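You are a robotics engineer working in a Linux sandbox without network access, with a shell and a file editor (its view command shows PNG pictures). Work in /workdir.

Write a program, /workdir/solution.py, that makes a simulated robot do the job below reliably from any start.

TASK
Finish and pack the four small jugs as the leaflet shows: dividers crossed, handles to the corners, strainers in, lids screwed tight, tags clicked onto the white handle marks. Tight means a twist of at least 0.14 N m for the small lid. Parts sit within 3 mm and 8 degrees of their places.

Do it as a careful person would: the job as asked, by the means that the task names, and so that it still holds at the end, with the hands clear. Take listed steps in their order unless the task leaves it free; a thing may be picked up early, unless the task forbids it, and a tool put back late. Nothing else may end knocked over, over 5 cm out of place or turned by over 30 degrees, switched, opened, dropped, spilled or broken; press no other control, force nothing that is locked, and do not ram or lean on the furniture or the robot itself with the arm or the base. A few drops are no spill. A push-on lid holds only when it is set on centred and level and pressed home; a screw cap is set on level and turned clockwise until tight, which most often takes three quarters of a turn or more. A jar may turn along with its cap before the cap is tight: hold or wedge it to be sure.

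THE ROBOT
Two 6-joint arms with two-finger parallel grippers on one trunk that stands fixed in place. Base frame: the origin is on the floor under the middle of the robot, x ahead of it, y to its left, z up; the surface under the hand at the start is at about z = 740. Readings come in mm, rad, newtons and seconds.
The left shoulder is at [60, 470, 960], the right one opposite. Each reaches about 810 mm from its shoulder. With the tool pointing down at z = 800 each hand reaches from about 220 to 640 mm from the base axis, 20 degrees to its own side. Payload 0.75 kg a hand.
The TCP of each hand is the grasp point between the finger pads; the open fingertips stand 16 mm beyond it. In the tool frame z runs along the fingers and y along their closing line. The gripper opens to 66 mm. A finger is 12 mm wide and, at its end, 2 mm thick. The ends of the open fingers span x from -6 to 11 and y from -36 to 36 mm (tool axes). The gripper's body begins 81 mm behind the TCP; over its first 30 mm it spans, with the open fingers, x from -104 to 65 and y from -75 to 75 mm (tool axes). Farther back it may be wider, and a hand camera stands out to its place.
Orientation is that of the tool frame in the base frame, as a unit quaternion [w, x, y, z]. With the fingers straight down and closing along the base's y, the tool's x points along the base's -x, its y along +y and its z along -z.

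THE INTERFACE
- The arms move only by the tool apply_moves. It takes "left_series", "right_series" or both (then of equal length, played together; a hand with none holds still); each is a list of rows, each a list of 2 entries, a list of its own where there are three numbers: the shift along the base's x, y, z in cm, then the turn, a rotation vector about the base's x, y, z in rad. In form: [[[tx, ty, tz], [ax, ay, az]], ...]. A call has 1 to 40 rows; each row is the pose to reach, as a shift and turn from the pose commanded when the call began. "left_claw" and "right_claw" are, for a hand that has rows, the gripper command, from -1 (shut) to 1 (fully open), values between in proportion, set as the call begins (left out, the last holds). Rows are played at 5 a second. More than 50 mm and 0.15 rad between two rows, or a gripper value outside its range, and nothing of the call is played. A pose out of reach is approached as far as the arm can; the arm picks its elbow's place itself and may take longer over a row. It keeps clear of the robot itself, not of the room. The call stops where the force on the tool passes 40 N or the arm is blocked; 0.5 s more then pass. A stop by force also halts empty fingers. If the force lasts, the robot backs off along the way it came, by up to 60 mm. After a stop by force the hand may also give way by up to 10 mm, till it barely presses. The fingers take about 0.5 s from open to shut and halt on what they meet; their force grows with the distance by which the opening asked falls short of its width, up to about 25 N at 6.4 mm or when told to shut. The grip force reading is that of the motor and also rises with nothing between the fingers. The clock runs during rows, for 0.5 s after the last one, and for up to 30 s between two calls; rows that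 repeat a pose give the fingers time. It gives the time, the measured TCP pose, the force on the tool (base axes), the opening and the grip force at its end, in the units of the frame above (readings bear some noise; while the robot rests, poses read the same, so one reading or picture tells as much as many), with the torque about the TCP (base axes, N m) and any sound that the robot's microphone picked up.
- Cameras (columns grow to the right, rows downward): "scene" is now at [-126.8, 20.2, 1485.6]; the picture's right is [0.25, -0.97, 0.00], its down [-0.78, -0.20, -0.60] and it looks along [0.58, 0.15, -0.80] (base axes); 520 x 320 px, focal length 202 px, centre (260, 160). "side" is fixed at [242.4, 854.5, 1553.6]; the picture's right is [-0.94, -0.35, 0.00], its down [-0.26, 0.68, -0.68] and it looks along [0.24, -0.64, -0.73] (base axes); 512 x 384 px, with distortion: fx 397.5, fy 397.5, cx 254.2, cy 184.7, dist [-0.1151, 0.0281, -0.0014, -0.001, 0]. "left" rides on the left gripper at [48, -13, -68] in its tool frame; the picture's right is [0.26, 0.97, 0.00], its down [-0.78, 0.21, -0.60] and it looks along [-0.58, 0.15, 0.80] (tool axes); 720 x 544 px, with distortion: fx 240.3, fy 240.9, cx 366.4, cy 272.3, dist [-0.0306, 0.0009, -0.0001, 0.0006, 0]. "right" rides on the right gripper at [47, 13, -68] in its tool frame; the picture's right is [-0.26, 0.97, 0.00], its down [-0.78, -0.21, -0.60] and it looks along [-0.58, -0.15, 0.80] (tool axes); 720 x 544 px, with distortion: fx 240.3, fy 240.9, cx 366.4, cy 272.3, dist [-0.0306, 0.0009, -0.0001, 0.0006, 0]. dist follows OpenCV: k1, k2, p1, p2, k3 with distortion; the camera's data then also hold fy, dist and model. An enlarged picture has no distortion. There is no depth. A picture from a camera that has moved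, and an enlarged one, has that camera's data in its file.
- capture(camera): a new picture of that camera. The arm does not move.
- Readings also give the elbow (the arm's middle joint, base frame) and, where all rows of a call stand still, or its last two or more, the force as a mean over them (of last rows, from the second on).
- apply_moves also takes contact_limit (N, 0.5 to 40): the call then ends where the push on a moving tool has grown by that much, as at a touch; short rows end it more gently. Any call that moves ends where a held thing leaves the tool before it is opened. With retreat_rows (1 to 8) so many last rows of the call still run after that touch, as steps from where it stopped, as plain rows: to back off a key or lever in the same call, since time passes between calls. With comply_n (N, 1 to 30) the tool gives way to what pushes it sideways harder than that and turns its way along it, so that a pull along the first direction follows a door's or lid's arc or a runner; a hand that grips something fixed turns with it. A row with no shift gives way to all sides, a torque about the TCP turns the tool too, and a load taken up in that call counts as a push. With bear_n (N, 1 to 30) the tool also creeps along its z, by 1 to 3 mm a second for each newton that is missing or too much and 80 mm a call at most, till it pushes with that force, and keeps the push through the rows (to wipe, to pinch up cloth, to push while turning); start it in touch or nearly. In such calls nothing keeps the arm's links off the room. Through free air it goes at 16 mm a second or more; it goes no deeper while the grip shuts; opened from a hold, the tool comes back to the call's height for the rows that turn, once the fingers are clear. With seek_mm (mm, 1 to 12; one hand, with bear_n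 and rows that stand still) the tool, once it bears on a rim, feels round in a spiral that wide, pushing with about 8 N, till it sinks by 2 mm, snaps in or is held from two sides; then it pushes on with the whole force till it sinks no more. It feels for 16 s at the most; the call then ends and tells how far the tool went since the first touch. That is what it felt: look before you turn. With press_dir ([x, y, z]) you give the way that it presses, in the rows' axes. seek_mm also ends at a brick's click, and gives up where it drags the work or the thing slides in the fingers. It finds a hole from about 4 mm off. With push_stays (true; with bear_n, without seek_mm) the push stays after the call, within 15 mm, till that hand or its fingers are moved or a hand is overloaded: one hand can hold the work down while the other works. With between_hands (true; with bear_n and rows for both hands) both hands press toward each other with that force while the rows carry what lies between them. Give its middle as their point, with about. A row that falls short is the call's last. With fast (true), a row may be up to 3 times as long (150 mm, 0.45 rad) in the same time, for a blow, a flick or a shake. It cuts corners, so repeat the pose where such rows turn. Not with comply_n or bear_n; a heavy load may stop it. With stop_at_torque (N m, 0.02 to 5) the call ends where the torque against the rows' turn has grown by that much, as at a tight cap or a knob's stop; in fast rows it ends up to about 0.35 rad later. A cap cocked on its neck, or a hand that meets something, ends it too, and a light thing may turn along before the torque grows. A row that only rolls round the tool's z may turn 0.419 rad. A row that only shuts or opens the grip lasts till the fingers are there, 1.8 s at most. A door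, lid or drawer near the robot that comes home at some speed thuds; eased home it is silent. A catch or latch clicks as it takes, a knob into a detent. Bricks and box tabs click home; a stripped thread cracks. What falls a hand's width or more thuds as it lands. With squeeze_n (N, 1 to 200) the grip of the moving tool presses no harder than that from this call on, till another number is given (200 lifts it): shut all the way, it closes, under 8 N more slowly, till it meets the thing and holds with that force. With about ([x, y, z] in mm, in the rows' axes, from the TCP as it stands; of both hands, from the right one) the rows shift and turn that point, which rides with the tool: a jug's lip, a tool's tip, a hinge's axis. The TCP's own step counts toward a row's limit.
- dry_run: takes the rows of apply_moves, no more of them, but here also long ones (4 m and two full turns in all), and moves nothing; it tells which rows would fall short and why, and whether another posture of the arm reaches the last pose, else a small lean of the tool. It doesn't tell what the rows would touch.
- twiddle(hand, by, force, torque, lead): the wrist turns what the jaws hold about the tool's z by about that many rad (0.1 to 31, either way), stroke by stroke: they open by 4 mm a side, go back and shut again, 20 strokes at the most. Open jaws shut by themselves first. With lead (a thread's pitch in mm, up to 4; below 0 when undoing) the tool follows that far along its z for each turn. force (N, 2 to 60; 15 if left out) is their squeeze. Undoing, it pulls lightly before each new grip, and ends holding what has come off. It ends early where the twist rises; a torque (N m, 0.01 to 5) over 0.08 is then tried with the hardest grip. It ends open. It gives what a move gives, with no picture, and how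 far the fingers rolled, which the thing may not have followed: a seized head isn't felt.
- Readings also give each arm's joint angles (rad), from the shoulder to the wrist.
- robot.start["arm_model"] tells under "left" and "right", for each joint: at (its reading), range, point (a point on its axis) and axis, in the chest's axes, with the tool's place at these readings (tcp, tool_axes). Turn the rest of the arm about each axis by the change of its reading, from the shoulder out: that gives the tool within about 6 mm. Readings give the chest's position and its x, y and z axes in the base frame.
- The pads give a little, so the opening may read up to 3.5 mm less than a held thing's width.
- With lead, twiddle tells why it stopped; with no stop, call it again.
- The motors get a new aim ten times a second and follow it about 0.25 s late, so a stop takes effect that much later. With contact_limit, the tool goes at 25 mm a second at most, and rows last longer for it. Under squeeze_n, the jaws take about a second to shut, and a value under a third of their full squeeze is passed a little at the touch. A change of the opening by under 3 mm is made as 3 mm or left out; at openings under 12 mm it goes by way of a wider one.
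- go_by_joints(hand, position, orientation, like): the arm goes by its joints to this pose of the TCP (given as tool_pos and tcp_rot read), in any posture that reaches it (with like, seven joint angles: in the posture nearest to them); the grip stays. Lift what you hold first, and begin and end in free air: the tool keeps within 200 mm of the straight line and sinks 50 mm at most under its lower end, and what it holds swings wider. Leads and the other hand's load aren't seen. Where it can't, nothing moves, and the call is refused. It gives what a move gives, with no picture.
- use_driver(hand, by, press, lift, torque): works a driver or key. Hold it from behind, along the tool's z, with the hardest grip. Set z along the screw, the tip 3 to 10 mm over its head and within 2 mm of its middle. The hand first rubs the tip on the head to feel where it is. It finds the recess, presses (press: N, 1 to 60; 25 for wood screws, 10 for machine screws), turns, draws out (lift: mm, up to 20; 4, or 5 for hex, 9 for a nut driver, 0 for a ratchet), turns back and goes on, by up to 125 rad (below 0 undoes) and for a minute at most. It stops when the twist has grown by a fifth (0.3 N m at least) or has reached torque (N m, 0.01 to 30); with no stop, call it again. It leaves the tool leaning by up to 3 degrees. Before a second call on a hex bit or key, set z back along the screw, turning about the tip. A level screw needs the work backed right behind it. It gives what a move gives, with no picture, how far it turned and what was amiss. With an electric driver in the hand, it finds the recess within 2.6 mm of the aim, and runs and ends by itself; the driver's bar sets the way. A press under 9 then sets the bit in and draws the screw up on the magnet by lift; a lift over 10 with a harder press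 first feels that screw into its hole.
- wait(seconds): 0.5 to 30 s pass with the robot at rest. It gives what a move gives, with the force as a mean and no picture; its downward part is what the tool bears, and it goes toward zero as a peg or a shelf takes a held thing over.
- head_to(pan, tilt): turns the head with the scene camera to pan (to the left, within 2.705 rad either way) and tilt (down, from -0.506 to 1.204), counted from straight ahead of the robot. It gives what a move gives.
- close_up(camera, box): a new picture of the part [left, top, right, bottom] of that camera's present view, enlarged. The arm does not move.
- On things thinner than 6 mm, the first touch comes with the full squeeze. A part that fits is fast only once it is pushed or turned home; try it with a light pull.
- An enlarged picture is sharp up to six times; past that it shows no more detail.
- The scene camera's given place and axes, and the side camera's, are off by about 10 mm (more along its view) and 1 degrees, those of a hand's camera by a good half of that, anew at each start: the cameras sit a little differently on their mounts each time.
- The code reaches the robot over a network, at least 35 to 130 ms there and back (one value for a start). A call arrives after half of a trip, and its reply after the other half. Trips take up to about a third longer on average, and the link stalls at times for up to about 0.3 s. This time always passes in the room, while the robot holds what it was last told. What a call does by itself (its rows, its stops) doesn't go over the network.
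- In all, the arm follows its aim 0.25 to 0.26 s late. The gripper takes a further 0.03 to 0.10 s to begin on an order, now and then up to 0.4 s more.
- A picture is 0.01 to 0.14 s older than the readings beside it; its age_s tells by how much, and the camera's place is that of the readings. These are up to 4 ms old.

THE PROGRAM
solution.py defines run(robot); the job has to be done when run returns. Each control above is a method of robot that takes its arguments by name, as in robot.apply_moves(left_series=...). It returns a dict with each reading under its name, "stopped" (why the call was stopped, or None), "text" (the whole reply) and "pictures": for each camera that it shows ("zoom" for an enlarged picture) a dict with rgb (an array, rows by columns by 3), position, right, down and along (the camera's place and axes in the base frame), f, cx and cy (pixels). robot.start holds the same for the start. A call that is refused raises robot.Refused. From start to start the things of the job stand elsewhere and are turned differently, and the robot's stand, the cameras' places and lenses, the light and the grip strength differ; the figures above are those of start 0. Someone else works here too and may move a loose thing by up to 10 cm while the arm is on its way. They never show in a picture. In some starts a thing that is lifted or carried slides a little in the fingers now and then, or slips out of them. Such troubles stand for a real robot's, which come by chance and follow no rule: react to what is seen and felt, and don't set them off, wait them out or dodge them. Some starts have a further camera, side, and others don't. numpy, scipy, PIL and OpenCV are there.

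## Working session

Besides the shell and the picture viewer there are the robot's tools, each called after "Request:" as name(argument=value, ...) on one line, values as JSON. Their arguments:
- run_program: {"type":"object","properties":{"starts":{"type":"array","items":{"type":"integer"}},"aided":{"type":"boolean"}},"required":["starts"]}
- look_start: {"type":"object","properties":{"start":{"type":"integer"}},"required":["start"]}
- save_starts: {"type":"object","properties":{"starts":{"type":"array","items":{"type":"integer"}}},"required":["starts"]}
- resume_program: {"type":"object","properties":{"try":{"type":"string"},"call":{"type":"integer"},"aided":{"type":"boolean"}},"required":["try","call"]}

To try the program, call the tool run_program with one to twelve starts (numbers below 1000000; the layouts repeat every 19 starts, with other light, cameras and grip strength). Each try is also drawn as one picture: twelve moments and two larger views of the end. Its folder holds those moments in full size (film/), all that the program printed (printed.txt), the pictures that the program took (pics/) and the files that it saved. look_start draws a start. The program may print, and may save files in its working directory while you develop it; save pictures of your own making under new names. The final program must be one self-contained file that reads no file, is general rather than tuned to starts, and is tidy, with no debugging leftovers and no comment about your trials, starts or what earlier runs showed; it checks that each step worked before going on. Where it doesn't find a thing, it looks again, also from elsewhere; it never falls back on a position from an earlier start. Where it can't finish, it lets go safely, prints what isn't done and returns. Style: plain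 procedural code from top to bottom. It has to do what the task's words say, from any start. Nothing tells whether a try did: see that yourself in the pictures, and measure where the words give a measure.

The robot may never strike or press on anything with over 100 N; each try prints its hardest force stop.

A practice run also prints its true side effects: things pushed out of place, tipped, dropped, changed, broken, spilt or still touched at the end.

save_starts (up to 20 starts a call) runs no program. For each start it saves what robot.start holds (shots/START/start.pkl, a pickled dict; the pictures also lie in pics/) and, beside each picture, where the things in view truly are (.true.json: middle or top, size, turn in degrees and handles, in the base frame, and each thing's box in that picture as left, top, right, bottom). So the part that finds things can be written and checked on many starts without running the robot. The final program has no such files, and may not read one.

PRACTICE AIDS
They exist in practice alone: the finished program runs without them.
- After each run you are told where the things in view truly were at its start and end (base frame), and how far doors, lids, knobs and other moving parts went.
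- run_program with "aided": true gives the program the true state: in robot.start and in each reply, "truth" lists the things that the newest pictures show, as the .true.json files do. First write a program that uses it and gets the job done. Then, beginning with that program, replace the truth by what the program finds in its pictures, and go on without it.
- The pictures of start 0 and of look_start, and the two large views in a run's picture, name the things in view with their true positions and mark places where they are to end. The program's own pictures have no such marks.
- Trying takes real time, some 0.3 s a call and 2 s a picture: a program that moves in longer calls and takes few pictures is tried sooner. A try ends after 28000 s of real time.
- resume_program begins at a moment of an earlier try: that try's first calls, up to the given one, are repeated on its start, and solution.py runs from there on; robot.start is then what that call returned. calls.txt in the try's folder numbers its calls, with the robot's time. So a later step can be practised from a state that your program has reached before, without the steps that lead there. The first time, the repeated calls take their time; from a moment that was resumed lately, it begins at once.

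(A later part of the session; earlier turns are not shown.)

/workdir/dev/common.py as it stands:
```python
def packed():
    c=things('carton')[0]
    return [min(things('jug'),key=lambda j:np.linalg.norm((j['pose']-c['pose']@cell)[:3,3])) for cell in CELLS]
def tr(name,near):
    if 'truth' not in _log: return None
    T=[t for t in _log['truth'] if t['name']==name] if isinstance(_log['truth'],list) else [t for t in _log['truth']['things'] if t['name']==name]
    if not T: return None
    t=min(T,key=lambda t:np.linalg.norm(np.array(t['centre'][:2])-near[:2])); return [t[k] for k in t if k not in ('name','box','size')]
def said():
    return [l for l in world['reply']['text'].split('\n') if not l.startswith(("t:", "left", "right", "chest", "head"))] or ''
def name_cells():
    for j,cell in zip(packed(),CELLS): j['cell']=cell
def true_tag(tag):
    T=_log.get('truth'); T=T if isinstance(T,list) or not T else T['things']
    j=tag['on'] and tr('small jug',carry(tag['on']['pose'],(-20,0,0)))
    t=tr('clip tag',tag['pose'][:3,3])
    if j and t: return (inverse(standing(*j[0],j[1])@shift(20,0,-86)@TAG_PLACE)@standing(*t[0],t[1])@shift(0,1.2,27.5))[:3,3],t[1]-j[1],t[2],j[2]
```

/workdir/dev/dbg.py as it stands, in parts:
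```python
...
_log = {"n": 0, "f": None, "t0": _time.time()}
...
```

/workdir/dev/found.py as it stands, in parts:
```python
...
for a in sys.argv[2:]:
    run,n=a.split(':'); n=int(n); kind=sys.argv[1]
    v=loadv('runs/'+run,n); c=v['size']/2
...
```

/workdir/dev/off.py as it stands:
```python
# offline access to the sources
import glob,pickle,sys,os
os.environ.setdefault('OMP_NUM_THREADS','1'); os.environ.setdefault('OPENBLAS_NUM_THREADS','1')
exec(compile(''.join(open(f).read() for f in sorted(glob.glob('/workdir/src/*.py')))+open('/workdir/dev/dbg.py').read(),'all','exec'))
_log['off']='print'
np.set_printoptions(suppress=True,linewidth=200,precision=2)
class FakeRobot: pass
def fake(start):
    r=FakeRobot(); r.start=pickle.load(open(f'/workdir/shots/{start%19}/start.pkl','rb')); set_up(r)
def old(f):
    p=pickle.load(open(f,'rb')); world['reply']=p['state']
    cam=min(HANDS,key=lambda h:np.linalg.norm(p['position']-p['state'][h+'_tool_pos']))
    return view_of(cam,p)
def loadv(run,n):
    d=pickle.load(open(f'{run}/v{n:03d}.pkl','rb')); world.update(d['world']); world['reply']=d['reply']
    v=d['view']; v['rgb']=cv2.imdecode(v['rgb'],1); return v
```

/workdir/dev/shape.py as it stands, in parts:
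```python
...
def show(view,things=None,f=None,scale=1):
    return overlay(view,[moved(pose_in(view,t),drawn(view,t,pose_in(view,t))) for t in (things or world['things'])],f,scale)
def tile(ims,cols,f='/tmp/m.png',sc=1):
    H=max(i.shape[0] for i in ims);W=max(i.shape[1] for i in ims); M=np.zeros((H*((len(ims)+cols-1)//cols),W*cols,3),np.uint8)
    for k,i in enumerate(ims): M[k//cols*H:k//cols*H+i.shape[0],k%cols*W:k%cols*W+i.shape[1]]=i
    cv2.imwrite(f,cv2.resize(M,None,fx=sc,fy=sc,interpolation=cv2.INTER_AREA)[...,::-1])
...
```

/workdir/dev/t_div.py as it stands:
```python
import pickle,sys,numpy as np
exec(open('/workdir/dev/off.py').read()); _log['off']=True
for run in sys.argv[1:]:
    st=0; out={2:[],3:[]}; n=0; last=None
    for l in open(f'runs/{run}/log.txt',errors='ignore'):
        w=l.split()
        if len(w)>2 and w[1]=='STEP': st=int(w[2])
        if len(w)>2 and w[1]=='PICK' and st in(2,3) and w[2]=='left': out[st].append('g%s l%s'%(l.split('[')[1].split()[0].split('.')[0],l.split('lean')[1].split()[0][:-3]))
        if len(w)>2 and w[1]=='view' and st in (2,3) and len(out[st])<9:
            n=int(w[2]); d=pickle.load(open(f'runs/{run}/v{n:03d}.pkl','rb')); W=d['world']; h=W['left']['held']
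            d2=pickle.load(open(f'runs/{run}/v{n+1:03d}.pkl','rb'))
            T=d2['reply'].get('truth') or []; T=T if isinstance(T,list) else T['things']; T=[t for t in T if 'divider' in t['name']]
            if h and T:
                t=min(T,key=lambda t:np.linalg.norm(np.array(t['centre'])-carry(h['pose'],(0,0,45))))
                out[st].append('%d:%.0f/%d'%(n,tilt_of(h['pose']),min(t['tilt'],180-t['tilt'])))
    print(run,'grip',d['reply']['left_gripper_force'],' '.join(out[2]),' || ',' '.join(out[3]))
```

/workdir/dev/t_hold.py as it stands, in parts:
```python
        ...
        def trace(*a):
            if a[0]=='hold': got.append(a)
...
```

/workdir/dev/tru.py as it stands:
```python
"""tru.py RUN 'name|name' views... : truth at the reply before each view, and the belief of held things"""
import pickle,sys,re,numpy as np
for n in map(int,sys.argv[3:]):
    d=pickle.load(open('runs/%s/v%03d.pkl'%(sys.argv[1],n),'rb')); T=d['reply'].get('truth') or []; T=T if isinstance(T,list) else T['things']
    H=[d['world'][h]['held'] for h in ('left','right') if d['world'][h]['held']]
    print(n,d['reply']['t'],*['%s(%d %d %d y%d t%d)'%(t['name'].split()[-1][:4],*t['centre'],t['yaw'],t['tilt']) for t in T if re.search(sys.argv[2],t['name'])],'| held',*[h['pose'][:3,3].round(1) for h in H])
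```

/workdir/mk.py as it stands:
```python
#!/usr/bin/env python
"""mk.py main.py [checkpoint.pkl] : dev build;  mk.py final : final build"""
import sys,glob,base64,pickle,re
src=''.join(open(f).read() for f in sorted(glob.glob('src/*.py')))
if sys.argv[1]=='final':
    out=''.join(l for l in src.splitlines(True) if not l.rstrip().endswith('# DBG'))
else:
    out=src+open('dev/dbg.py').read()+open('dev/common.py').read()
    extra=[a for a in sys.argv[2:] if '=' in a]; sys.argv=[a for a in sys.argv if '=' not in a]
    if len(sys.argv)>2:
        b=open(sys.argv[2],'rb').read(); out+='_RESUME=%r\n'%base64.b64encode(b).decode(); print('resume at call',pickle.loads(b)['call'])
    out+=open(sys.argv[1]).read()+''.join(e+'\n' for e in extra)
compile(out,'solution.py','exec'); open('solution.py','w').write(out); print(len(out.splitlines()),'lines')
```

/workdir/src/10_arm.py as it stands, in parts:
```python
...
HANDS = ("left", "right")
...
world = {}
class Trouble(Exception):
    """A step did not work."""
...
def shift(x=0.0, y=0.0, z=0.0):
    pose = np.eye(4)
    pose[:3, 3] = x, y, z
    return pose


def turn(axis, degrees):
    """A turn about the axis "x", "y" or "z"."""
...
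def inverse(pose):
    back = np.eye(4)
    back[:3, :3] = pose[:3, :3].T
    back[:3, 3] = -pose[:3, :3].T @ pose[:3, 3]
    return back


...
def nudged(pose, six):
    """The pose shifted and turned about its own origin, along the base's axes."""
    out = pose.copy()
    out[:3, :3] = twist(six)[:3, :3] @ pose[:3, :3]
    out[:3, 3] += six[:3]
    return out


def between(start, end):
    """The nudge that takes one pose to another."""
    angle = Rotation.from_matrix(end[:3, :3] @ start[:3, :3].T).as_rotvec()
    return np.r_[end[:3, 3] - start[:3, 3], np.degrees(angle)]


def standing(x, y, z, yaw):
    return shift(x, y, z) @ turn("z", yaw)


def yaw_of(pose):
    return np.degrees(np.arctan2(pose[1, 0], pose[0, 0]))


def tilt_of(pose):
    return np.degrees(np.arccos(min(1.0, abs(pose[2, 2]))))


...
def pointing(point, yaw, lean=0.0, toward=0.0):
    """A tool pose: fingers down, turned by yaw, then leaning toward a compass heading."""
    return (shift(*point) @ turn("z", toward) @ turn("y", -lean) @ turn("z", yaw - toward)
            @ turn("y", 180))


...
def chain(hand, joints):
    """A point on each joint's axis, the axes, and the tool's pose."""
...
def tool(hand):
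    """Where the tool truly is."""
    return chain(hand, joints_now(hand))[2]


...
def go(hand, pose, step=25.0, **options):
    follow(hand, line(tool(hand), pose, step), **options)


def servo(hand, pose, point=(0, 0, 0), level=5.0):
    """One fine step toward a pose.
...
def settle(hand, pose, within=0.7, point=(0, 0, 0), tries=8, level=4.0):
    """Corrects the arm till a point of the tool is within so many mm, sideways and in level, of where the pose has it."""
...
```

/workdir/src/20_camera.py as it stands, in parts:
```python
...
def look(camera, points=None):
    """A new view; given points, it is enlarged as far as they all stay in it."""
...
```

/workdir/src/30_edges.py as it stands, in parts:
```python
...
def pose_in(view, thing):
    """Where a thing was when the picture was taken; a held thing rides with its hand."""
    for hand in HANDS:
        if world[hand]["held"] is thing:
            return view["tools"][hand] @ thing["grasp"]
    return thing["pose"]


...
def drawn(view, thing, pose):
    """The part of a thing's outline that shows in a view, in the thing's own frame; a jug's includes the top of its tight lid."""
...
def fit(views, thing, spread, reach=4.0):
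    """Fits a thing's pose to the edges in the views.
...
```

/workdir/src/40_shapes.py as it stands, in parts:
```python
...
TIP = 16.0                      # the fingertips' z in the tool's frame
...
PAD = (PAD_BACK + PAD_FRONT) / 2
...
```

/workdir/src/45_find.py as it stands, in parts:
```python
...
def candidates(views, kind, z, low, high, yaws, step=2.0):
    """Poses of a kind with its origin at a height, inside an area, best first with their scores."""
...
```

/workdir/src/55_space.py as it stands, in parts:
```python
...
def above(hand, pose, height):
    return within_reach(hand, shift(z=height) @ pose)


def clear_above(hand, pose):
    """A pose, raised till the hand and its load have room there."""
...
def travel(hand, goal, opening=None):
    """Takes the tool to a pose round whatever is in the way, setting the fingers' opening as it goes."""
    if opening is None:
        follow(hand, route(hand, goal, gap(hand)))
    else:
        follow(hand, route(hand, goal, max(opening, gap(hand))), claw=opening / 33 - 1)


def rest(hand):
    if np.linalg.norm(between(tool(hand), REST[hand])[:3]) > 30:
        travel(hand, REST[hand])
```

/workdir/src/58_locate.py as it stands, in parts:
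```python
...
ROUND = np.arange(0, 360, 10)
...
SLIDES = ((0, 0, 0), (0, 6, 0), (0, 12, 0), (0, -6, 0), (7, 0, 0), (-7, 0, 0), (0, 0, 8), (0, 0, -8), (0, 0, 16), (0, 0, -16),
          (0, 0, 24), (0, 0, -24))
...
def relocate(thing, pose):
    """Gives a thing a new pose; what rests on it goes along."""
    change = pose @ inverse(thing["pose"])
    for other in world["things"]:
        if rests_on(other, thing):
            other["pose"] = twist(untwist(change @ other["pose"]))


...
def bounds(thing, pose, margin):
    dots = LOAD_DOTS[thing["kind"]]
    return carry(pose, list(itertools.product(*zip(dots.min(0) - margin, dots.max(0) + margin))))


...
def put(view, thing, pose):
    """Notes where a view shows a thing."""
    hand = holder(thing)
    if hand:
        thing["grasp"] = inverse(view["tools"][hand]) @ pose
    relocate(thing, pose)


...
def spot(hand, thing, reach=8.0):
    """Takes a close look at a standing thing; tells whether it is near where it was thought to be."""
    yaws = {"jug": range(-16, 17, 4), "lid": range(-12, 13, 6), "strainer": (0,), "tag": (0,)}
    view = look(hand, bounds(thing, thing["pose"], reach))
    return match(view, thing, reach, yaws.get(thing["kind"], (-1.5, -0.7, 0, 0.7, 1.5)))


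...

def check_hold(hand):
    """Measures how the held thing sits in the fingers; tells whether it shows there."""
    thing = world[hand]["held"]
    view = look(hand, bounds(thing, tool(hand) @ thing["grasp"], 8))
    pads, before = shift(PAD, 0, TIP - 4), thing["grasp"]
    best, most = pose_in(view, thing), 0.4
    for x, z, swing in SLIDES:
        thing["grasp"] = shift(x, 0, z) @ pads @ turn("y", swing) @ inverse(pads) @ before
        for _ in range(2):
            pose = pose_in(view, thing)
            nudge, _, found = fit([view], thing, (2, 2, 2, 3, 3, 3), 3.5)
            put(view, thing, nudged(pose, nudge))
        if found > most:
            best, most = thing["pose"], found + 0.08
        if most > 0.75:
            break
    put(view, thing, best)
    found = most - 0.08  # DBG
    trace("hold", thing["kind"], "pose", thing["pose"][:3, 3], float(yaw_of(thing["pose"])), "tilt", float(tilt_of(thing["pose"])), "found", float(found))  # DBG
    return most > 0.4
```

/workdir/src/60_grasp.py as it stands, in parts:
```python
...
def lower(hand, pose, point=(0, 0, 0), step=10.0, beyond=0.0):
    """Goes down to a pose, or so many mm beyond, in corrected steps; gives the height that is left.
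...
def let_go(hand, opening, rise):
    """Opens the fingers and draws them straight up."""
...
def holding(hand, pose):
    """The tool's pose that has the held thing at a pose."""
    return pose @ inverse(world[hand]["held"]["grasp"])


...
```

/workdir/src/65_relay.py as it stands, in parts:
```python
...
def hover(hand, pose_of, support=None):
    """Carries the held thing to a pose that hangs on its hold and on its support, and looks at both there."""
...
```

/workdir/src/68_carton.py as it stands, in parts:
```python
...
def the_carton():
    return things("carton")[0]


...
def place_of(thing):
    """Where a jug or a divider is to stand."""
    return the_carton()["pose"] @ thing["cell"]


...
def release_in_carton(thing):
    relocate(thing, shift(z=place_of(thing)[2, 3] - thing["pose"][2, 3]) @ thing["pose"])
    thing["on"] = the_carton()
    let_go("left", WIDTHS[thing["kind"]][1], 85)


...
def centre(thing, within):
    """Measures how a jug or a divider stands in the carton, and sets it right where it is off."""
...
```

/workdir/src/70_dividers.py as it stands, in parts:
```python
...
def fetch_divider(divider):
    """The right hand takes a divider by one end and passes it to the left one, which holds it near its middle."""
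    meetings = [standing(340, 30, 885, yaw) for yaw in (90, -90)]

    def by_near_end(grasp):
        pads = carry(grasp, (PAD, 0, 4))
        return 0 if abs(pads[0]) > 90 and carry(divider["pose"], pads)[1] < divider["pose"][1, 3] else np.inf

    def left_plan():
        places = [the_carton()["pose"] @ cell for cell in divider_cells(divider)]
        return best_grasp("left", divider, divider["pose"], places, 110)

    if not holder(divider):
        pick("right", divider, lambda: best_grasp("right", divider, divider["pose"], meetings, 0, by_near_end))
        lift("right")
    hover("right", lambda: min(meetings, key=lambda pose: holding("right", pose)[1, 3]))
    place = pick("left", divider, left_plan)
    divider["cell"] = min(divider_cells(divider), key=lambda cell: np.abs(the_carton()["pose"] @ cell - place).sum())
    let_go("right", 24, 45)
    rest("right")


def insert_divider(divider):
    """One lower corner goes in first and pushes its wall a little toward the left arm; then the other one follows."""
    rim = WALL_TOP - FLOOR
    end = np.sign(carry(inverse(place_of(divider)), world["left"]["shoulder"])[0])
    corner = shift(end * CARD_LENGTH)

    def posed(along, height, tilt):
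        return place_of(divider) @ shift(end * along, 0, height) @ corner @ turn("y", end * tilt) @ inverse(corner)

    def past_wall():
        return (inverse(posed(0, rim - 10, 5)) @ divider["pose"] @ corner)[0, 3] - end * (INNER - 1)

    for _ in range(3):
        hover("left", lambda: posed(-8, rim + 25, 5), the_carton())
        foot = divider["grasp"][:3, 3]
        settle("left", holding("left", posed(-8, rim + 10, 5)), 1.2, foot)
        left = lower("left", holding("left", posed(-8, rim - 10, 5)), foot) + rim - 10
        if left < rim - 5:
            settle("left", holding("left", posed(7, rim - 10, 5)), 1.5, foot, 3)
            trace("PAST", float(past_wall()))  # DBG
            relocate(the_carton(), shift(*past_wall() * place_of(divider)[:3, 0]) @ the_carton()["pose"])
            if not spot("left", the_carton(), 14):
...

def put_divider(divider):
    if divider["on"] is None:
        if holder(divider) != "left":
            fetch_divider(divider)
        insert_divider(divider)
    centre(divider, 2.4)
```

```bash
cd /workdir && for a in "19 33 34 35 36 37 38 39" "21 36 37 38 39 40" "27 46 47 48 49 50"; do set -- $a; r=$1; shift; python dev/tru.py 055_start$r 'divider' $@ | sed -E 's/divi\([^)]*\) //'; awk '/ STEP /{st=$3} st==3' runs/055_start$r/log.txt | grep -a " match cross\| hold cross\| fit cross\| AT \| PICK" | head -22 | sed 's/  */ /g'| cut -c1-150 | grep -v "fit" | sed -n 5,14p; done
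```

```text
33 210.6 divi(338 27 924 y-90 t175) | held [338.   28.5 884.1]
34 214.4 divi(337 27 924 y-90 t175) | held [340.3  27.9 883. ]
35 216.2 divi(337 27 924 y-90 t175) | held [337.1  24.5 883.7]
36 218.5 divi(337 27 924 y-90 t175) | held [337.5  19.1 884.1]
37 220.4 divi(337 27 925 y-90 t175) | held [337.7  24.9 884.9]
38 252.6 divi(457 219 917 y0 t170) | held [465.6 217.8 875.9]
39 252.6 divi(457 219 917 y0 t170) | held [466.5 219.1 876.1]
210.6 hold cross divider pose [340.27 27.89 883.02] -90.44 tilt 1.03 found 0.83
210.6 PICK left cross divider 1.67 [-53.42 0. 86. ] lean 0.00 yaw -0.00
214.4 match cross divider [337.12 24.49 883.74] -90.89 4.97 by [ 1.97 -3.92 1.34 4.33 -0.18 -0.45] found 0.89 0.89
216.2 match cross divider [337.48 19.07 884.12] -91.17 5.51 by [ 0.39 -5.28 0.21 0.55 -0.16 -0.29] found 0.86 0.86
216.2 PICK left cross divider 2.50 [-78.42 0. 86. ] lean 0.00 yaw -0.00
218.5 match cross divider [337.69 24.95 884.85] -90.95 6.19 by [ 0.3 6.05 0.62 0.69 -0.37 0.19] found 0.70 0.70
36 232.9 divi(340 29 927 y-90 t179) | held [335.2  29.5 881.6]
37 236.6 divi(340 28 927 y-90 t179) | held [334.8  28.5 882.3]
38 238.2 divi(340 28 927 y-90 t179) | held [335.5  25.9 884. ]
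39 266.7 divi(484 234 917 y-1 t174) | held [487.6 232.3 872.3]
40 266.7 divi(484 234 917 y-1 t174) | held [486.  232.1 873.1]
232.9 hold cross divider pose [334.76 28.45 882.32] -90.03 tilt 1.05 found 0.98
232.9 PICK left cross divider 1.67 [-53.42 0. 86. ] lean 0.00 yaw -0.00
236.6 match cross divider [335.52 25.94 883.97] -90.32 3.48 by [ 0.67 -2.52 1.2 3.14 -0.65 -0.25] found 0.86 0.86
238.2 match cross divider [335.12 24.52 883.65] -90.37 2.57 by [-0.3 -1.24 -0.65 -0.94 0.14 -0.05] found 0.83 0.79
243.4 AT cross divider [ 0.72 0.6 -0.98 -0.18 -0.51 0.08]
266.7 hold cross divider pose [486.02 232.09 873.06] -1.58 tilt 2.64 found 0.79
46 236.7 divi(333 30 930 y-89 t179) | held [335.8  30.1 883.1]
47 240.2 divi(333 29 930 y-89 t179) | held [335.4  29.9 884.5]
48 241.9 divi(333 29 930 y-89 t179) | held [336.3  26.5 883.2]
49 269.5 divi(456 217 922 y1 t172) | held [466.3 213.9 874. ]
50 269.5 divi(456 217 922 y1 t172) | held [468.9 215.5 874.1]
236.7 hold cross divider pose [335.37 29.91 884.52] -89.17 tilt 1.08 found 0.99
236.7 PICK left cross divider 1.67 [-53.42 0. 86. ] lean 0.00 yaw -0.00
240.2 match cross divider [336.33 26.48 883.2 ] -89.00 4.24 by [ 0.72 -3. -1.28 3.64 -0.45 0.22] found 0.86 0.82
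241.9 match cross divider [337.09 23.93 882.3 ] -89.17 4.32 by [ 0.79 -2.44 -1.04 0.09 -0.43 -0.19] found 0.87 0.84
246.9 AT cross divider [-0.5 0.89 -0.26 0.01 -0.05 -0.21]
269.5 hold cross divider pose [468.93 215.5 874.08] 0.97 tilt 3.96 found 0.77
```

```bash
cd /workdir && sed -i 's/kind=sys.argv\[1\]/kind=sys.argv[1].replace("_"," ")/' dev/found.py && python dev/found.py cross_divider 055_start19:34 055_start21:37 055_start27:47 055_start21:38 055_start27:48 055_start19:33
```

```text
(no output)
```

View /tmp/m.png

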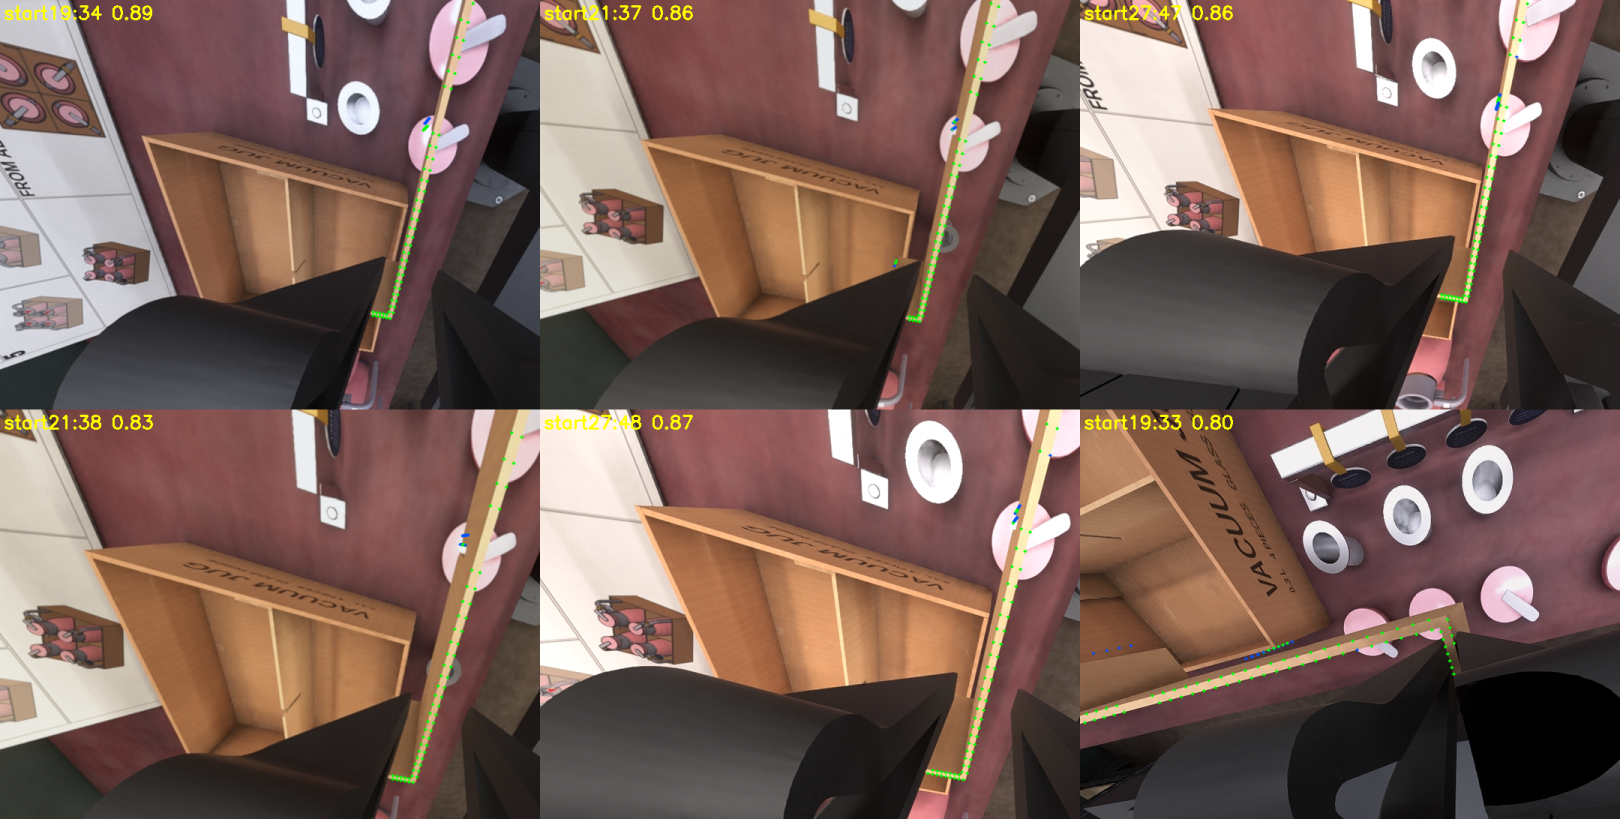

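```bash
cd /workdir && cat src/50_calibrate.py src/45_find.py; sed -n 1,58p src/20_camera.py
```

```text
# ---------------------------------------------------------------- calibration

# Places of the tool (x, y, z, yaw, lean, toward) from which the hand cameras see the table from many sides.
SURVEY = {"left": ((380, 40, 1015, -32, 18, -139), (372, 0, 1000, -26, 25, -98), (420, 200, 1000, 40, 20, 0),
                   (550, 165, 985, 14, 12, -22), (540, 227, 992, -93, 19, 53), (384, 208, 1047, -81, 28, 8),
                   (460, 450, 1000, -22, 24, -90), (524, 495, 1000, -33, 23, -53), (420, 540, 1060, 5, 5, 0)),
          "right": ((331, -132, 944, 41, 6, -22), (411, -73, 941, 79, 11, 13), (506, -135, 922, 8, 29, 121),
                    (521, -153, 905, 72, 17, -38), (510, -284, 1012, 61, 27, 55), (390, -172, 1028, -2, 18, -43))}
REST = {"left": pointing((260, 520, 1080), 0), "right": pointing((250, -440, 1020), 0)}


def adjust_mount(hand, views):
    """Sets a hand camera's mount so that the fingers are where its pictures show them."""
    fingers, arm = {"kind": "fingers", "pose": np.eye(4)}, world[hand]
    for reach, step in ((18, 1.5), (1.5, 0.5)):
        own = [dict(view, pose=arm["mount"]) for view in views]
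        grid = np.arange(-reach, reach + 0.1, step)
        shifts = np.array(list(itertools.product(grid, grid, grid)))
        total = sum(scores(view, fingers, np.eye(4), shifts, 1.6 * step) for view in own)
        arm["mount"] = shift(*-shifts[total.argmax()]) @ arm["mount"]
    nudge, information, found = fit([dict(view, pose=arm["mount"]) for view in views], fingers, (3, 3, 3, 0.5, 0.5, 0.5), 1.5)
    if found < 0.4:
        raise Trouble("the %s camera does not show its fingers" % hand)
    arm["mount"] = inverse(twist(nudge)) @ arm["mount"]
    return information / len(views)


def calibrate():
    """Measures how the joints' readings and the hand cameras' mounts are off."""
    views, known = [], {}
    for hand in HANDS:
        follow(hand, arc(hand, tool(hand), REST[hand]))
    for hand in HANDS:
        for k, place in enumerate(SURVEY[hand]):
            follow(hand, arc(hand, tool(hand), pointing(place[:3], *place[3:])), claw=-0.1 if k % 3 == 1 else 1.0)
            views.append(look(hand))
        follow(hand, arc(hand, tool(hand), REST[hand]), claw=1.0)
        known[hand] = adjust_mount(hand, [view for view in views if view["camera"] == hand])
    errors, fitting = adjust_arms(views, known)
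    if fitting < 200:
        raise Trouble("the hand cameras show too little to measure the arms")
    for hand, error in zip(HANDS, errors):
        world[hand]["zero"] = np.radians(error[:6])
        world[hand]["mount"] = twist(error[6:]) @ world[hand]["mount"]
        trace("mount", hand, between(world[hand]["given mount"], world[hand]["mount"]))  # DBG
    for view in views:
        hand = view["camera"]
        view["tools"][hand] = chain(hand, view["joints"] + world[hand]["zero"])[2]
        view["pose"] = view["tools"][hand] @ world[hand]["mount"]
    return views


# ---------------------------------------------------------------- finding things

def top_outline(kind):
    """The level edges at the top of a thing."""
    rows = OUTLINES[kind](1000 * UP)
    rows = rows[(np.abs(rows[:, 2] - TOPS[kind][0]) < 6) & (np.abs(rows[:, 5]) < 0.3)]
    return rows[::len(rows) // 90 + 1]


def edge_maps(view, colours, grid, blur):
    """Over a level grid, how well the picture shows an edge of each pair of colours that faces each of 16 ways."""
    pixels = project(view, grid)
    right, down = slopes_at(view, pixels, blur)
    by_x, by_y = (np.nan_to_num(np.gradient(pixels, axis=axis)).astype(np.float32) for axis in (0, 1))
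    both = np.einsum("ijk,ijk->ij", right, right) + np.einsum("ijk,ijk->ij", down, down) + 1e-5
    maps = np.zeros((len(colours), 16, *both.shape), np.float32)
    for way, (x, y, _) in enumerate(radial(np.arange(8) * 22.5).astype(np.float32)):
        along = unit(x * by_y - y * by_x)
        step = right * along[..., 1:] - down * along[..., :1]
        size = np.sqrt(np.einsum("ijk,ijk->ij", step, step))
        strength = (size ** 2 / both) ** 2 * size / (size + 0.12)
        for k, pair in enumerate(colours.astype(np.float32)):
            first, second = step @ pair[:3] / (size + 1e-4), step @ pair[3:] / (size + 1e-4)
            maps[k, way] = strength * np.clip(5 * np.maximum(first, second) - 0.5, 0, 1)
            maps[k, way + 8] = strength * np.clip(-5 * np.minimum(first, second) - 0.5, 0, 1)
    return maps


def candidates(views, kind, z, low, high, yaws, step=2.0):
    """Poses of a kind with its origin at a height, inside an area, best first with their scores."""
    rows = top_outline(kind)
    border = int(np.linalg.norm(rows[:, :2], axis=1).max() / step) + 2
    xs, ys = (np.arange(a - border * step, b + border * step, step) for a, b in zip(low, high))
    grid = np.stack(np.meshgrid(xs, ys, [z + TOPS[kind][0]], indexing="ij"), -1)[:, :, 0]
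    colours, which = np.unique(rows[:, 9:], axis=0, return_inverse=True)
    total, weight = 0.0, np.full(grid.shape[:2], 0.3, np.float32)
    for view in views:
        coarse = grid[::3, ::3].reshape(-1, 3)
        shown = in_sight(view, {"kind": kind}, shift(z=-999), coarse).reshape(grid[::3, ::3].shape[:2])
        shown = cv2.resize(shown.astype(np.float32), None, fx=3, fy=3)[:len(xs), :len(ys)]
        if shown.mean() > 0.08:
            away = np.linalg.norm(grid - view["pose"][:3, 3], axis=-1)
            trust = shown * np.minimum(1, (view["focus"][0] / away) ** 2).astype(np.float32)
            blur = max(0.8, round(0.4 * step * view["focus"][0] / away[shown > 0].min()))
            total = total + trust * edge_maps(view, colours, grid, blur)
            weight += trust
    if np.ndim(total) == 0:
        return []
    total /= weight
    best = np.zeros((2, len(xs) - 2 * border, len(ys) - 2 * border), np.float32)
    for yaw in yaws:
        placed = moved(turn("z", yaw), rows)
        across = np.cross(placed[:, 3:6], UP)
        across *= np.sign((across * placed[:, 6:9]).sum(1, keepdims=True))
        ways = np.round(np.degrees(np.arctan2(across[:, 1], across[:, 0])) / 22.5).astype(int) % 16
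        score = np.zeros_like(best[0])
        for colour, way, (i, j) in zip(which.ravel(), ways, np.round(placed[:, :2] / step).astype(int) + border):
            score += total[colour, way, i:i + score.shape[0], j:j + score.shape[1]]
        best[1][score > best[0]] = yaw
        best[0] = np.maximum(best[0], score)
    found = []
    for _ in range(8):
        i, j = np.unravel_index(best[0].argmax(), best[0].shape)
        found.append((standing(xs[i + border], ys[j + border], z, best[1, i, j]), best[0, i, j] / len(rows)))
        cv2.circle(best[0], (int(j), int(i)), int(min(border, 40 / step)), 0, -1)
    return found


# ---------------------------------------------------------------- pictures

def given_pose(picture):
    """The camera's pose as the robot tells it: x to the right, y down, z along the view."""
    pose = shift(*picture["position"])
    axes = np.c_[picture["right"], picture["down"], picture["along"]]
    pose[:3, :3] = Rotation.from_matrix(axes).as_matrix()
    return pose


def project(view, points, pose=None):
    """Pixels of points in the base frame; nan for those behind or far beside the camera."""
    seen = carry(inverse(view["pose"] if pose is None else pose), points)
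    flat = seen[..., :2] / np.maximum(seen[..., 2:], 1e-6)
    square = np.minimum((flat ** 2).sum(-1, keepdims=True), 10.0)
    k1, k2, p1, p2, _ = view["dist"]
    bent = (flat * (1 + k1 * square + k2 * square ** 2 + 2 * flat @ [[p2], [p1]]) + square * [p2, p1])
    return np.where(square < 6, bent * view["focus"] + view["centre"], np.nan)


def sight(view, pixels):
    """Directions of pixels in the camera's own axes."""
    flat = (np.asarray(pixels, float).reshape(-1, 2) - view["centre"]) / view["focus"]
    flat = cv2.undistortPoints(flat[:, None], np.eye(3), view["dist"])[:, 0]
    return unit(np.c_[flat, np.ones(len(flat))])


def at_height(view, pixels, z):
    """The points at a height that the pixels show."""
    rays = sight(view, pixels) @ view["pose"][:3, :3].T
    eye = view["pose"][:3, 3]
    return eye + rays * (z - eye[2]) / np.minimum(rays[:, 2:], -1e-3)


def lens_of(picture):
    return {"focus": np.array([picture["f"], picture.get("fy", picture["f"])]),
            "centre": np.array([picture["cx"], picture["cy"]]) - 0.5,
            "dist": np.array(picture.get("dist", np.zeros(5)), float),
            "size": np.array(picture["rgb"].shape[1::-1])}


def view_of(camera, picture):
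    """A picture with the true pose of its camera."""
    view = dict(lens_of(picture), camera=camera, rgb=picture["rgb"])
    view["tools"] = {hand: tool(hand) for hand in HANDS}
    view["gaps"] = {hand: gap(hand) for hand in HANDS}
    if camera in HANDS:
        arm = world[camera]
        view["joints"] = joints_for(camera, arm["given offset"] @ given_pose(picture) @ inverse(arm["given mount"]))
        view["tools"][camera] = chain(camera, view["joints"] + arm["zero"])[2]
        view["pose"] = view["tools"][camera] @ arm["mount"]
    else:
        view["pose"] = given_pose(picture) @ world.get("head error", np.eye(4))
    view["given"] = given_pose(picture)  # DBG
    keep(view)  # DBG
    return view
```

```bash
cd /workdir && python - <<'E'
p='src/58_locate.py'; s=open(p).read()
a=s.index('def check_hold')
s=s[:a]+'''def check_hold(hand):
    """Measures how the held thing sits in the fingers; tells whether it shows there."""
    thing = world[hand]["held"]
    cameras = HANDS if thing["kind"] == "cross divider" and hand == "left" else (hand,)
    views = [look(camera, bounds(thing, tool(hand) @ thing["grasp"], 8 if camera == hand else 25)) for camera in cameras]
    pads, before = shift(PAD, 0, TIP - 4), thing["grasp"]
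    best, most = pose_in(views[0], thing), 0.4
    for x, z, swing in SLIDES:
        thing["grasp"] = shift(x, 0, z) @ pads @ turn("y", swing) @ inverse(pads) @ before
        for _ in range(2):
            pose = pose_in(views[0], thing)
            nudge, _, found = fit(views, thing, (2, 2, 2, 3, 3, 3), 3.5)
            put(views[0], thing, nudged(pose, nudge))
        if found > most:
            best, most = thing["pose"], found + 0.08
        if most > 0.75:
            break
    put(views[0], thing, best)
    found = most - 0.08  # DBG
    trace("hold", thing["kind"], "pose", thing["pose"][:3, 3], float(yaw_of(thing["pose"])), "tilt", float(tilt_of(thing["pose"])), "found", float(found))  # DBG
    return most > 0.4
'''
open(p,'w').write(s)
p='src/70_dividers.py'; s=open(p).read()
s=s.replace('''    let_go("right", 24, 45)
    rest("right")
''','''    let_go("right", 24, 45)
    rest("right")


def watch_carton():
    """The right hand's camera looks at the carton from the side, where it sees the face of the cross divider."""
    x, y = the_carton()["pose"][:2, 3]
    travel("right", clear_above("right", pointing((x - 40, y - 290, 960), 80, 25, 80)), 66)
''')
a=s.index('    for _ in range(3):\n        hover("left", lambda: posed(-8'); b=s.index('def put_divider')
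s=s[:a]+'''    def slide_down():
        for _ in range(3):
            left = lower("left", holding("left", posed(0, 0, 0)), foot, 14, 6)
            check_hold("left")
            height = (divider["pose"] - place_of(divider))[2, 3]
            trace("LEFT", float(left), between(place_of(divider), divider["pose"]))  # DBG
            if max(left, height) < 7 and tilt_of(divider["pose"]) < 4:
                return True
            settle("left", holding("left", posed(0, height + 3, 0)), 1.5, foot, 3)
        return False

    for _ in range(3):
        hover("left", lambda: posed(-8, rim + 25, 5), the_carton())
        foot = divider["grasp"][:3, 3]
        settle("left", holding("left", posed(-8, rim + 10, 5)), 1.2, foot)
        if lower("left", holding("left", posed(-8, rim - 10, 5)), foot) < 5:
            settle("left", holding("left", posed(7, rim - 10, 5)), 1.5, foot, 3)
            trace("PAST", float(past_wall()))  # DBG
            relocate(the_carton(), shift(*past_wall() * place_of(divider)[:3, 0]) @ the_carton()["pose"])
            if not spot("left", the_carton(), 14):
                raise Trouble("the carton is not to be seen")
            trace("PAST", float(past_wall()))  # DBG
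            divider["grasp"] = divider["grasp"] @ shift(-past_wall())
            settle("left", holding("left", posed(1, rim - 10, 5)), 1.0, foot, 3)
            servo("left", holding("left", posed(1, rim - 12, 2.5)), foot)
            servo("left", holding("left", posed(1, rim - 14, 0)), foot)
            look("left")  # DBG
            if slide_down():
                release_in_carton(divider)
                return
        go("left", above("left", tool("left"), rim + 25 - (divider["pose"] - place_of(divider))[2, 3]), 10)
    raise Trouble("a divider does not go down into the carton")


'''+s[b:]
s=s.replace('''        insert_divider(divider)
    centre(divider, 2.4)''','''        if divider["kind"] == "cross divider":
            watch_carton()
        insert_divider(divider)
    rest("right")
    centre(divider, 2.4)''')
open(p,'w').write(s)
E
python mk.py dev/full.py runs/055_start19/cp_s03.pkl '_LAST=4'
```

```text
resume at call 97
2343 lines
```

Request:
resume_program(try="055_start19", call=97, aided=true)

```text
start 19: the program ran to its end; ended at 299 s after 66 calls; force stops 0; side effects: none; picture: runs/056_start19/film.png
truly, at the start (base frame, mm): display carton middle [489.0, 194.0, 790.0], turned -90.0 degrees; card divider middle [535.0, -90.0, 785.0], turned -90.0 degrees; card divider middle [618.0, -72.0, 785.0], turned -99.0 degrees; small jug middle [383.0, 412.0, 826.0], turned -2.0 degrees; tea strainer middle [404.0, 26.0, 767.0], turned -86.0 degrees; small jug middle [353.0, 533.0, 826.0], turned -5.0 degrees; tea strainer middle [407.0, -57.0, 767.0], turned -103.0 degrees; small jug middle [566.0, 418.0, 826.0], turned 19.0 degrees; tea strainer middle [412.0, -131.0, 767.0], turned -92.0 degrees; small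 jug middle [632.0, 583.0, 826.0], turned -9.0 degrees; tea strainer middle [515.0, -258.0, 767.0], turned -88.0 degrees; small lid middle [311.0, 36.0, 756.0], turned 38.0 degrees; clip tag middle [460.0, -14.0, 780.0], turned -90.0 degrees; small lid middle [311.0, -52.0, 756.0], turned 32.0 degrees; clip tag middle [460.0, -68.0, 780.0], turned -90.0 degrees; small lid middle [312.0, -141.0, 756.0], turned 43.0 degrees
truly, at the end (base frame, mm): display carton middle [456.0, 218.0, 790.0], turned -90.0 degrees; card divider middle [457.0, 219.0, 789.0], turned -89.0 degrees; card divider middle [458.0, 219.0, 789.0], turned 0.0 degrees; small jug middle [383.0, 412.0, 826.0], turned -2.0 degrees; tea strainer middle [404.0, 26.0, 767.0], turned -86.0 degrees; small jug middle [353.0, 533.0, 826.0], turned -5.0 degrees; tea strainer middle [407.0, -57.0, 767.0], turned -103.0 degrees; small jug middle [566.0, 418.0, 826.0], turned 19.0 degrees; tea strainer middle [412.0, -131.0, 767.0], turned -92.0 degrees; small jug middle [632.0, 583.0, 826.0], turned -9.0 degrees; tea strainer middle [515.0, -258.0, 767.0], turned -88.0 degrees; small lid middle [311.0, 36.0, 756.0], turned 38.0 degrees; clip tag middle [460.0, -14.0, 780.0], turned -90.0 degrees; small lid middle [311.0, -52.0, 756.0], turned 32.0 degrees; clip tag middle [460.0, -68.0, 780.0], turned -90.0 degrees; small lid middle [312.0, -141.0, 756.0], turned 43.0 degrees
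done 293
```

```bash
cd /workdir && grep -a "found jug" runs/055_start37/log.txt runs/055_start34/log.txt | cut -c1-190; grep -a "found jug" runs/055_start{19,21,22,23,25,27}/log.txt | cut -c1-190; grep -a "found " runs/055_start37/log.txt | grep -av "fit\|match" | head -8 | cut -c1-150
```

```text
runs/055_start37/log.txt:64.6 found jug (618 434 -10: 0.60) (382 578 0: 0.49) (668 570 -10: 0.45) (356 422 -10: 0.26) (620 558 -140: 0.22) (568 446 130: 0.22)
runs/055_start37/log.txt:119.6 found jug (670 570 -10: 0.53) (616 434 -10: 0.51) (382 578 0: 0.44) (522 460 159: 0.22) (430 -94 -60: 0.22) (712 536 -70: 0.21)
runs/055_start37/log.txt:145.4 found jug (670 570 -10: 0.50) (382 578 0: 0.44) (616 434 -10: 0.34) (356 422 -10: 0.28) (526 70 -129: 0.23) (672 624 120: 0.23)
runs/055_start37/log.txt:232.8 found jug (618 434 -10: 0.52) (382 578 0: 0.41) (668 570 -10: 0.41) (622 560 -20: 0.21) (568 442 -159: 0.21) (662 458 60: 0.20)
runs/055_start37/log.txt:280.4 found jug (670 570 -10: 0.53) (618 434 -10: 0.50) (382 578 0: 0.43) (428 -92 -60: 0.22) (712 536 -70: 0.22) (524 458 159: 0.21)
runs/055_start37/log.txt:305.8 found jug (670 570 -10: 0.50) (382 578 0: 0.43) (616 434 -10: 0.33) (356 422 -10: 0.28) (526 70 -129: 0.24) (672 624 120: 0.23)
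runs/055_start37/log.txt:393.2 found jug (618 434 -10: 0.53) (382 580 0: 0.43) (668 570 -10: 0.42) (568 442 -159: 0.21) (622 560 -20: 0.21) (658 398 -70: 0.20)
runs/055_start37/log.txt:441.5 found jug (670 570 -10: 0.53) (618 434 -10: 0.52) (382 578 0: 0.44) (430 -94 -60: 0.23) (712 536 -70: 0.21) (622 562 -140: 0.21)
runs/055_start37/log.txt:466.8 found jug (670 570 -10: 0.50) (382 578 0: 0.44) (616 434 -10: 0.34) (356 422 -10: 0.27) (672 624 120: 0.23) (524 74 -119: 0.22)
runs/055_start34/log.txt:65.4 found jug (634 422 -20: 0.62) (584 610 -30: 0.58) (382 618 19: 0.51) (368 428 -10: 0.26) (646 472 109: 0.24) (562 658 139: 0.23)
runs/055_start34/log.txt:121.3 found jug (584 610 -30: 0.61) (634 422 -20: 0.52) (382 616 19: 0.51) (432 -62 60: 0.22) (380 -60 120: 0.22) (534 456 159: 0.21)
runs/055_start34/log.txt:147.3 found jug (584 610 -30: 0.61) (382 618 19: 0.53) (634 420 -20: 0.33) (370 428 -10: 0.28) (364 -118 -50: 0.23) (414 -82 60: 0.22)
runs/055_start34/log.txt:237.5 found jug (634 422 -20: 0.61) (584 610 -30: 0.52) (382 618 19: 0.49) (654 468 100: 0.23) (584 436 130: 0.23) (674 384 -70: 0.23)
runs/055_start34/log.txt:283.5 found jug (584 610 -30: 0.60) (632 422 -20: 0.52) (382 616 19: 0.51) (380 -60 120: 0.23) (432 -62 60: 0.22) (534 456 159: 0.21)
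runs/055_start34/log.txt:309.8 found jug (584 610 -30: 0.60) (382 616 19: 0.52) (632 420 -20: 0.30) (368 426 -10: 0.28) (364 -118 -50: 0.23) (414 -82 60: 0.22)
runs/055_start19/log.txt:66.3 found jug (654 576 -10: 0.53) (586 422 19: 0.45) (404 410 0: 0.43) (376 532 -10: 0.39) (664 630 109: 0.24) (608 564 -129: 0.23)
runs/055_start21/log.txt:65.6 found jug (610 578 -10: 0.58) (374 576 0: 0.48) (590 436 -10: 0.47) (376 422 10: 0.33) (542 446 -169: 0.22) (654 546 -60: 0.21)
runs/055_start22/log.txt:64.2 found jug (614 570 -20: 0.54) (388 598 30: 0.54) (610 406 -20: 0.37) (392 434 30: 0.35) (640 614 90: 0.23) (564 558 -140: 0.22)
runs/055_start23/log.txt:63.2 found jug (552 436 -20: 0.59) (578 630 30: 0.46) (362 532 0: 0.31) (362 412 -10: 0.29) (504 456 -169: 0.21) (584 682 50: 0.20)
runs/055_start25/log.txt:65.2 found jug (620 608 10: 0.51) (370 606 39: 0.46) (566 448 30: 0.45) (376 442 0: 0.36) (458 410 -169: 0.22) (658 642 69: 0.21)
runs/055_start27/log.txt:64.0 found jug (628 556 -20: 0.57) (576 426 10: 0.51) (370 608 30: 0.45) (376 422 0: 0.22) (542 460 159: 0.21) (578 552 -150: 0.21)
runs/055_start27/log.txt:118.3 found jug (628 556 -20: 0.62) (576 424 10: 0.49) (370 608 30: 0.48) (386 4 120: 0.23) (384 -62 120: 0.21) (636 606 109: 0.21)
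runs/055_start27/log.txt:143.2 found jug (628 556 -20: 0.63) (370 608 30: 0.49) (576 424 10: 0.44) (376 422 0: 0.32) (578 552 -150: 0.23) (646 604 100: 0.22)
64.6 found carton (496 222 0: 0.63) (496 266 0: 0.31) (538 222 0: 0.30)
64.6 found divider (528 -44 -86: 0.54) (602 -86 -90: 0.37) (600 -22 -90: 0.32)
64.6 found cross divider (602 -86 -90: 0.52) (528 -42 -86: 0.37) (602 -140 -90: 0.34)
64.6 found jug (618 434 -10: 0.60) (382 578 0: 0.49) (668 570 -10: 0.45) (356 422 -10: 0.26) (620 558 -140: 0.22) (568 446 130: 0.22)
64.6 found lid (316 -46 30: 0.50) (316 -134 50: 0.46) (318 -222 39: 0.45) (314 44 39: 0.44) (478 -42 -89: 0.19) (478 0 90: 0.19)
64.6 found strainer (408 -36 0: 0.75) (410 -238 0: 0.68) (408 -144 0: 0.67) (332 136 0: 0.63) (690 206 0: 0.30) (696 -24 0: 0.29)
64.6 found rail (460 -90 -90: 0.67) (460 -134 -90: 0.57) (460 -44 -90: 0.54)
64.6 found tag (461 -118 -90: 0.47) (461 -172 -90: 0.47) (461 -10 -90: 0.46) (461 -64 -90: 0.45) (447 -8 -90: 0.20) (447 -66 -90: 0.17)
```

```bash
cd /workdir && grep -a " hold cross\| PAST\| LEFT\| OFF" runs/056_start19/log.txt | cut -c1-120; python dev/t_div.py 056_start19 2>&1 | tail -1; cat > /tmp/t.py <<'E'
exec(open('/workdir/dev/off.py').read()); exec(open('/workdir/dev/shape.py').read())
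_log['off']=True
run='runs/055_start37'
V=[loadv(run,n) for n in range(1,16)]
loadv(run,16); world['things']=[t for t in world['things'] if t['kind'] in('carton','divider','cross divider')]
for v in V:
    h=v['camera']; v['tools'][h]=chain(h,v['joints']+world[h]['zero'])[2]; v['pose']=v['tools'][h]@world[h]['mount']
ims=[]
j={'kind':'jug','pose':standing(356,422,740,-10),'on':None}
for k,v in enumerate(V[:9]):
    f=candidates([v],'jug',740,(340,406),(372,438),ROUND)
    print(k+1,v['pose'][:3,3],[(p[:2,3],round(s,2)) for p,s in f[:1]],len(drawn(v,j,j['pose'])))
    ims.append(show(v,[j]))
tile(ims,3,sc=.6)
E
python /tmp/t.py
```

```text
209.2 hold cross divider pose [340.4   29.95 884.68] -90.00 tilt 1.82 found 0.78
254.5 hold cross divider pose [464.67 216.61 871.85] -1.05 tilt 9.21 found 0.79
262.7 PAST -6.05
262.7 PAST -0.36
276.6 hold cross divider pose [459.74 216.16 742.73] -0.27 tilt 0.80 found 0.96
276.6 LEFT -4.50 [ 3.46  0.38 -3.83  0.39 -0.7   0.31]
293.9 OFF cross divider [0.93 1.16 0.41] 0.18
056_start19 grip 33.1   ||  g-53 l0 g-78 l0 38:4/9 39:4/9 40:9/4 41:5/1 42:0/0 43:1/0 44:1/0
1 [ 338.3    66.15 1091.39] [] 0
2 [ 323.22   40.1  1064.74] [] 0
3 [ 370.97  160.6  1057.39] [(array([344., 406.]), np.float32(0.1))] 69
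4 [ 490.66  146.04 1045.83] [] 5
5 [ 506.56  262.59 1080.9 ] [] 15
6 [ 327.98  254.88 1101.76] [] 0
7 [ 400.13  484.96 1062.53] [(array([356., 422.]), np.float32(0.24))] 132
8 [ 452.87  528.24 1052.03] [(array([370., 412.]), np.float32(0.04))] 0
9 [ 361.88  522.2  1128.69] [(array([356., 422.]), np.float32(0.18))] 99
```

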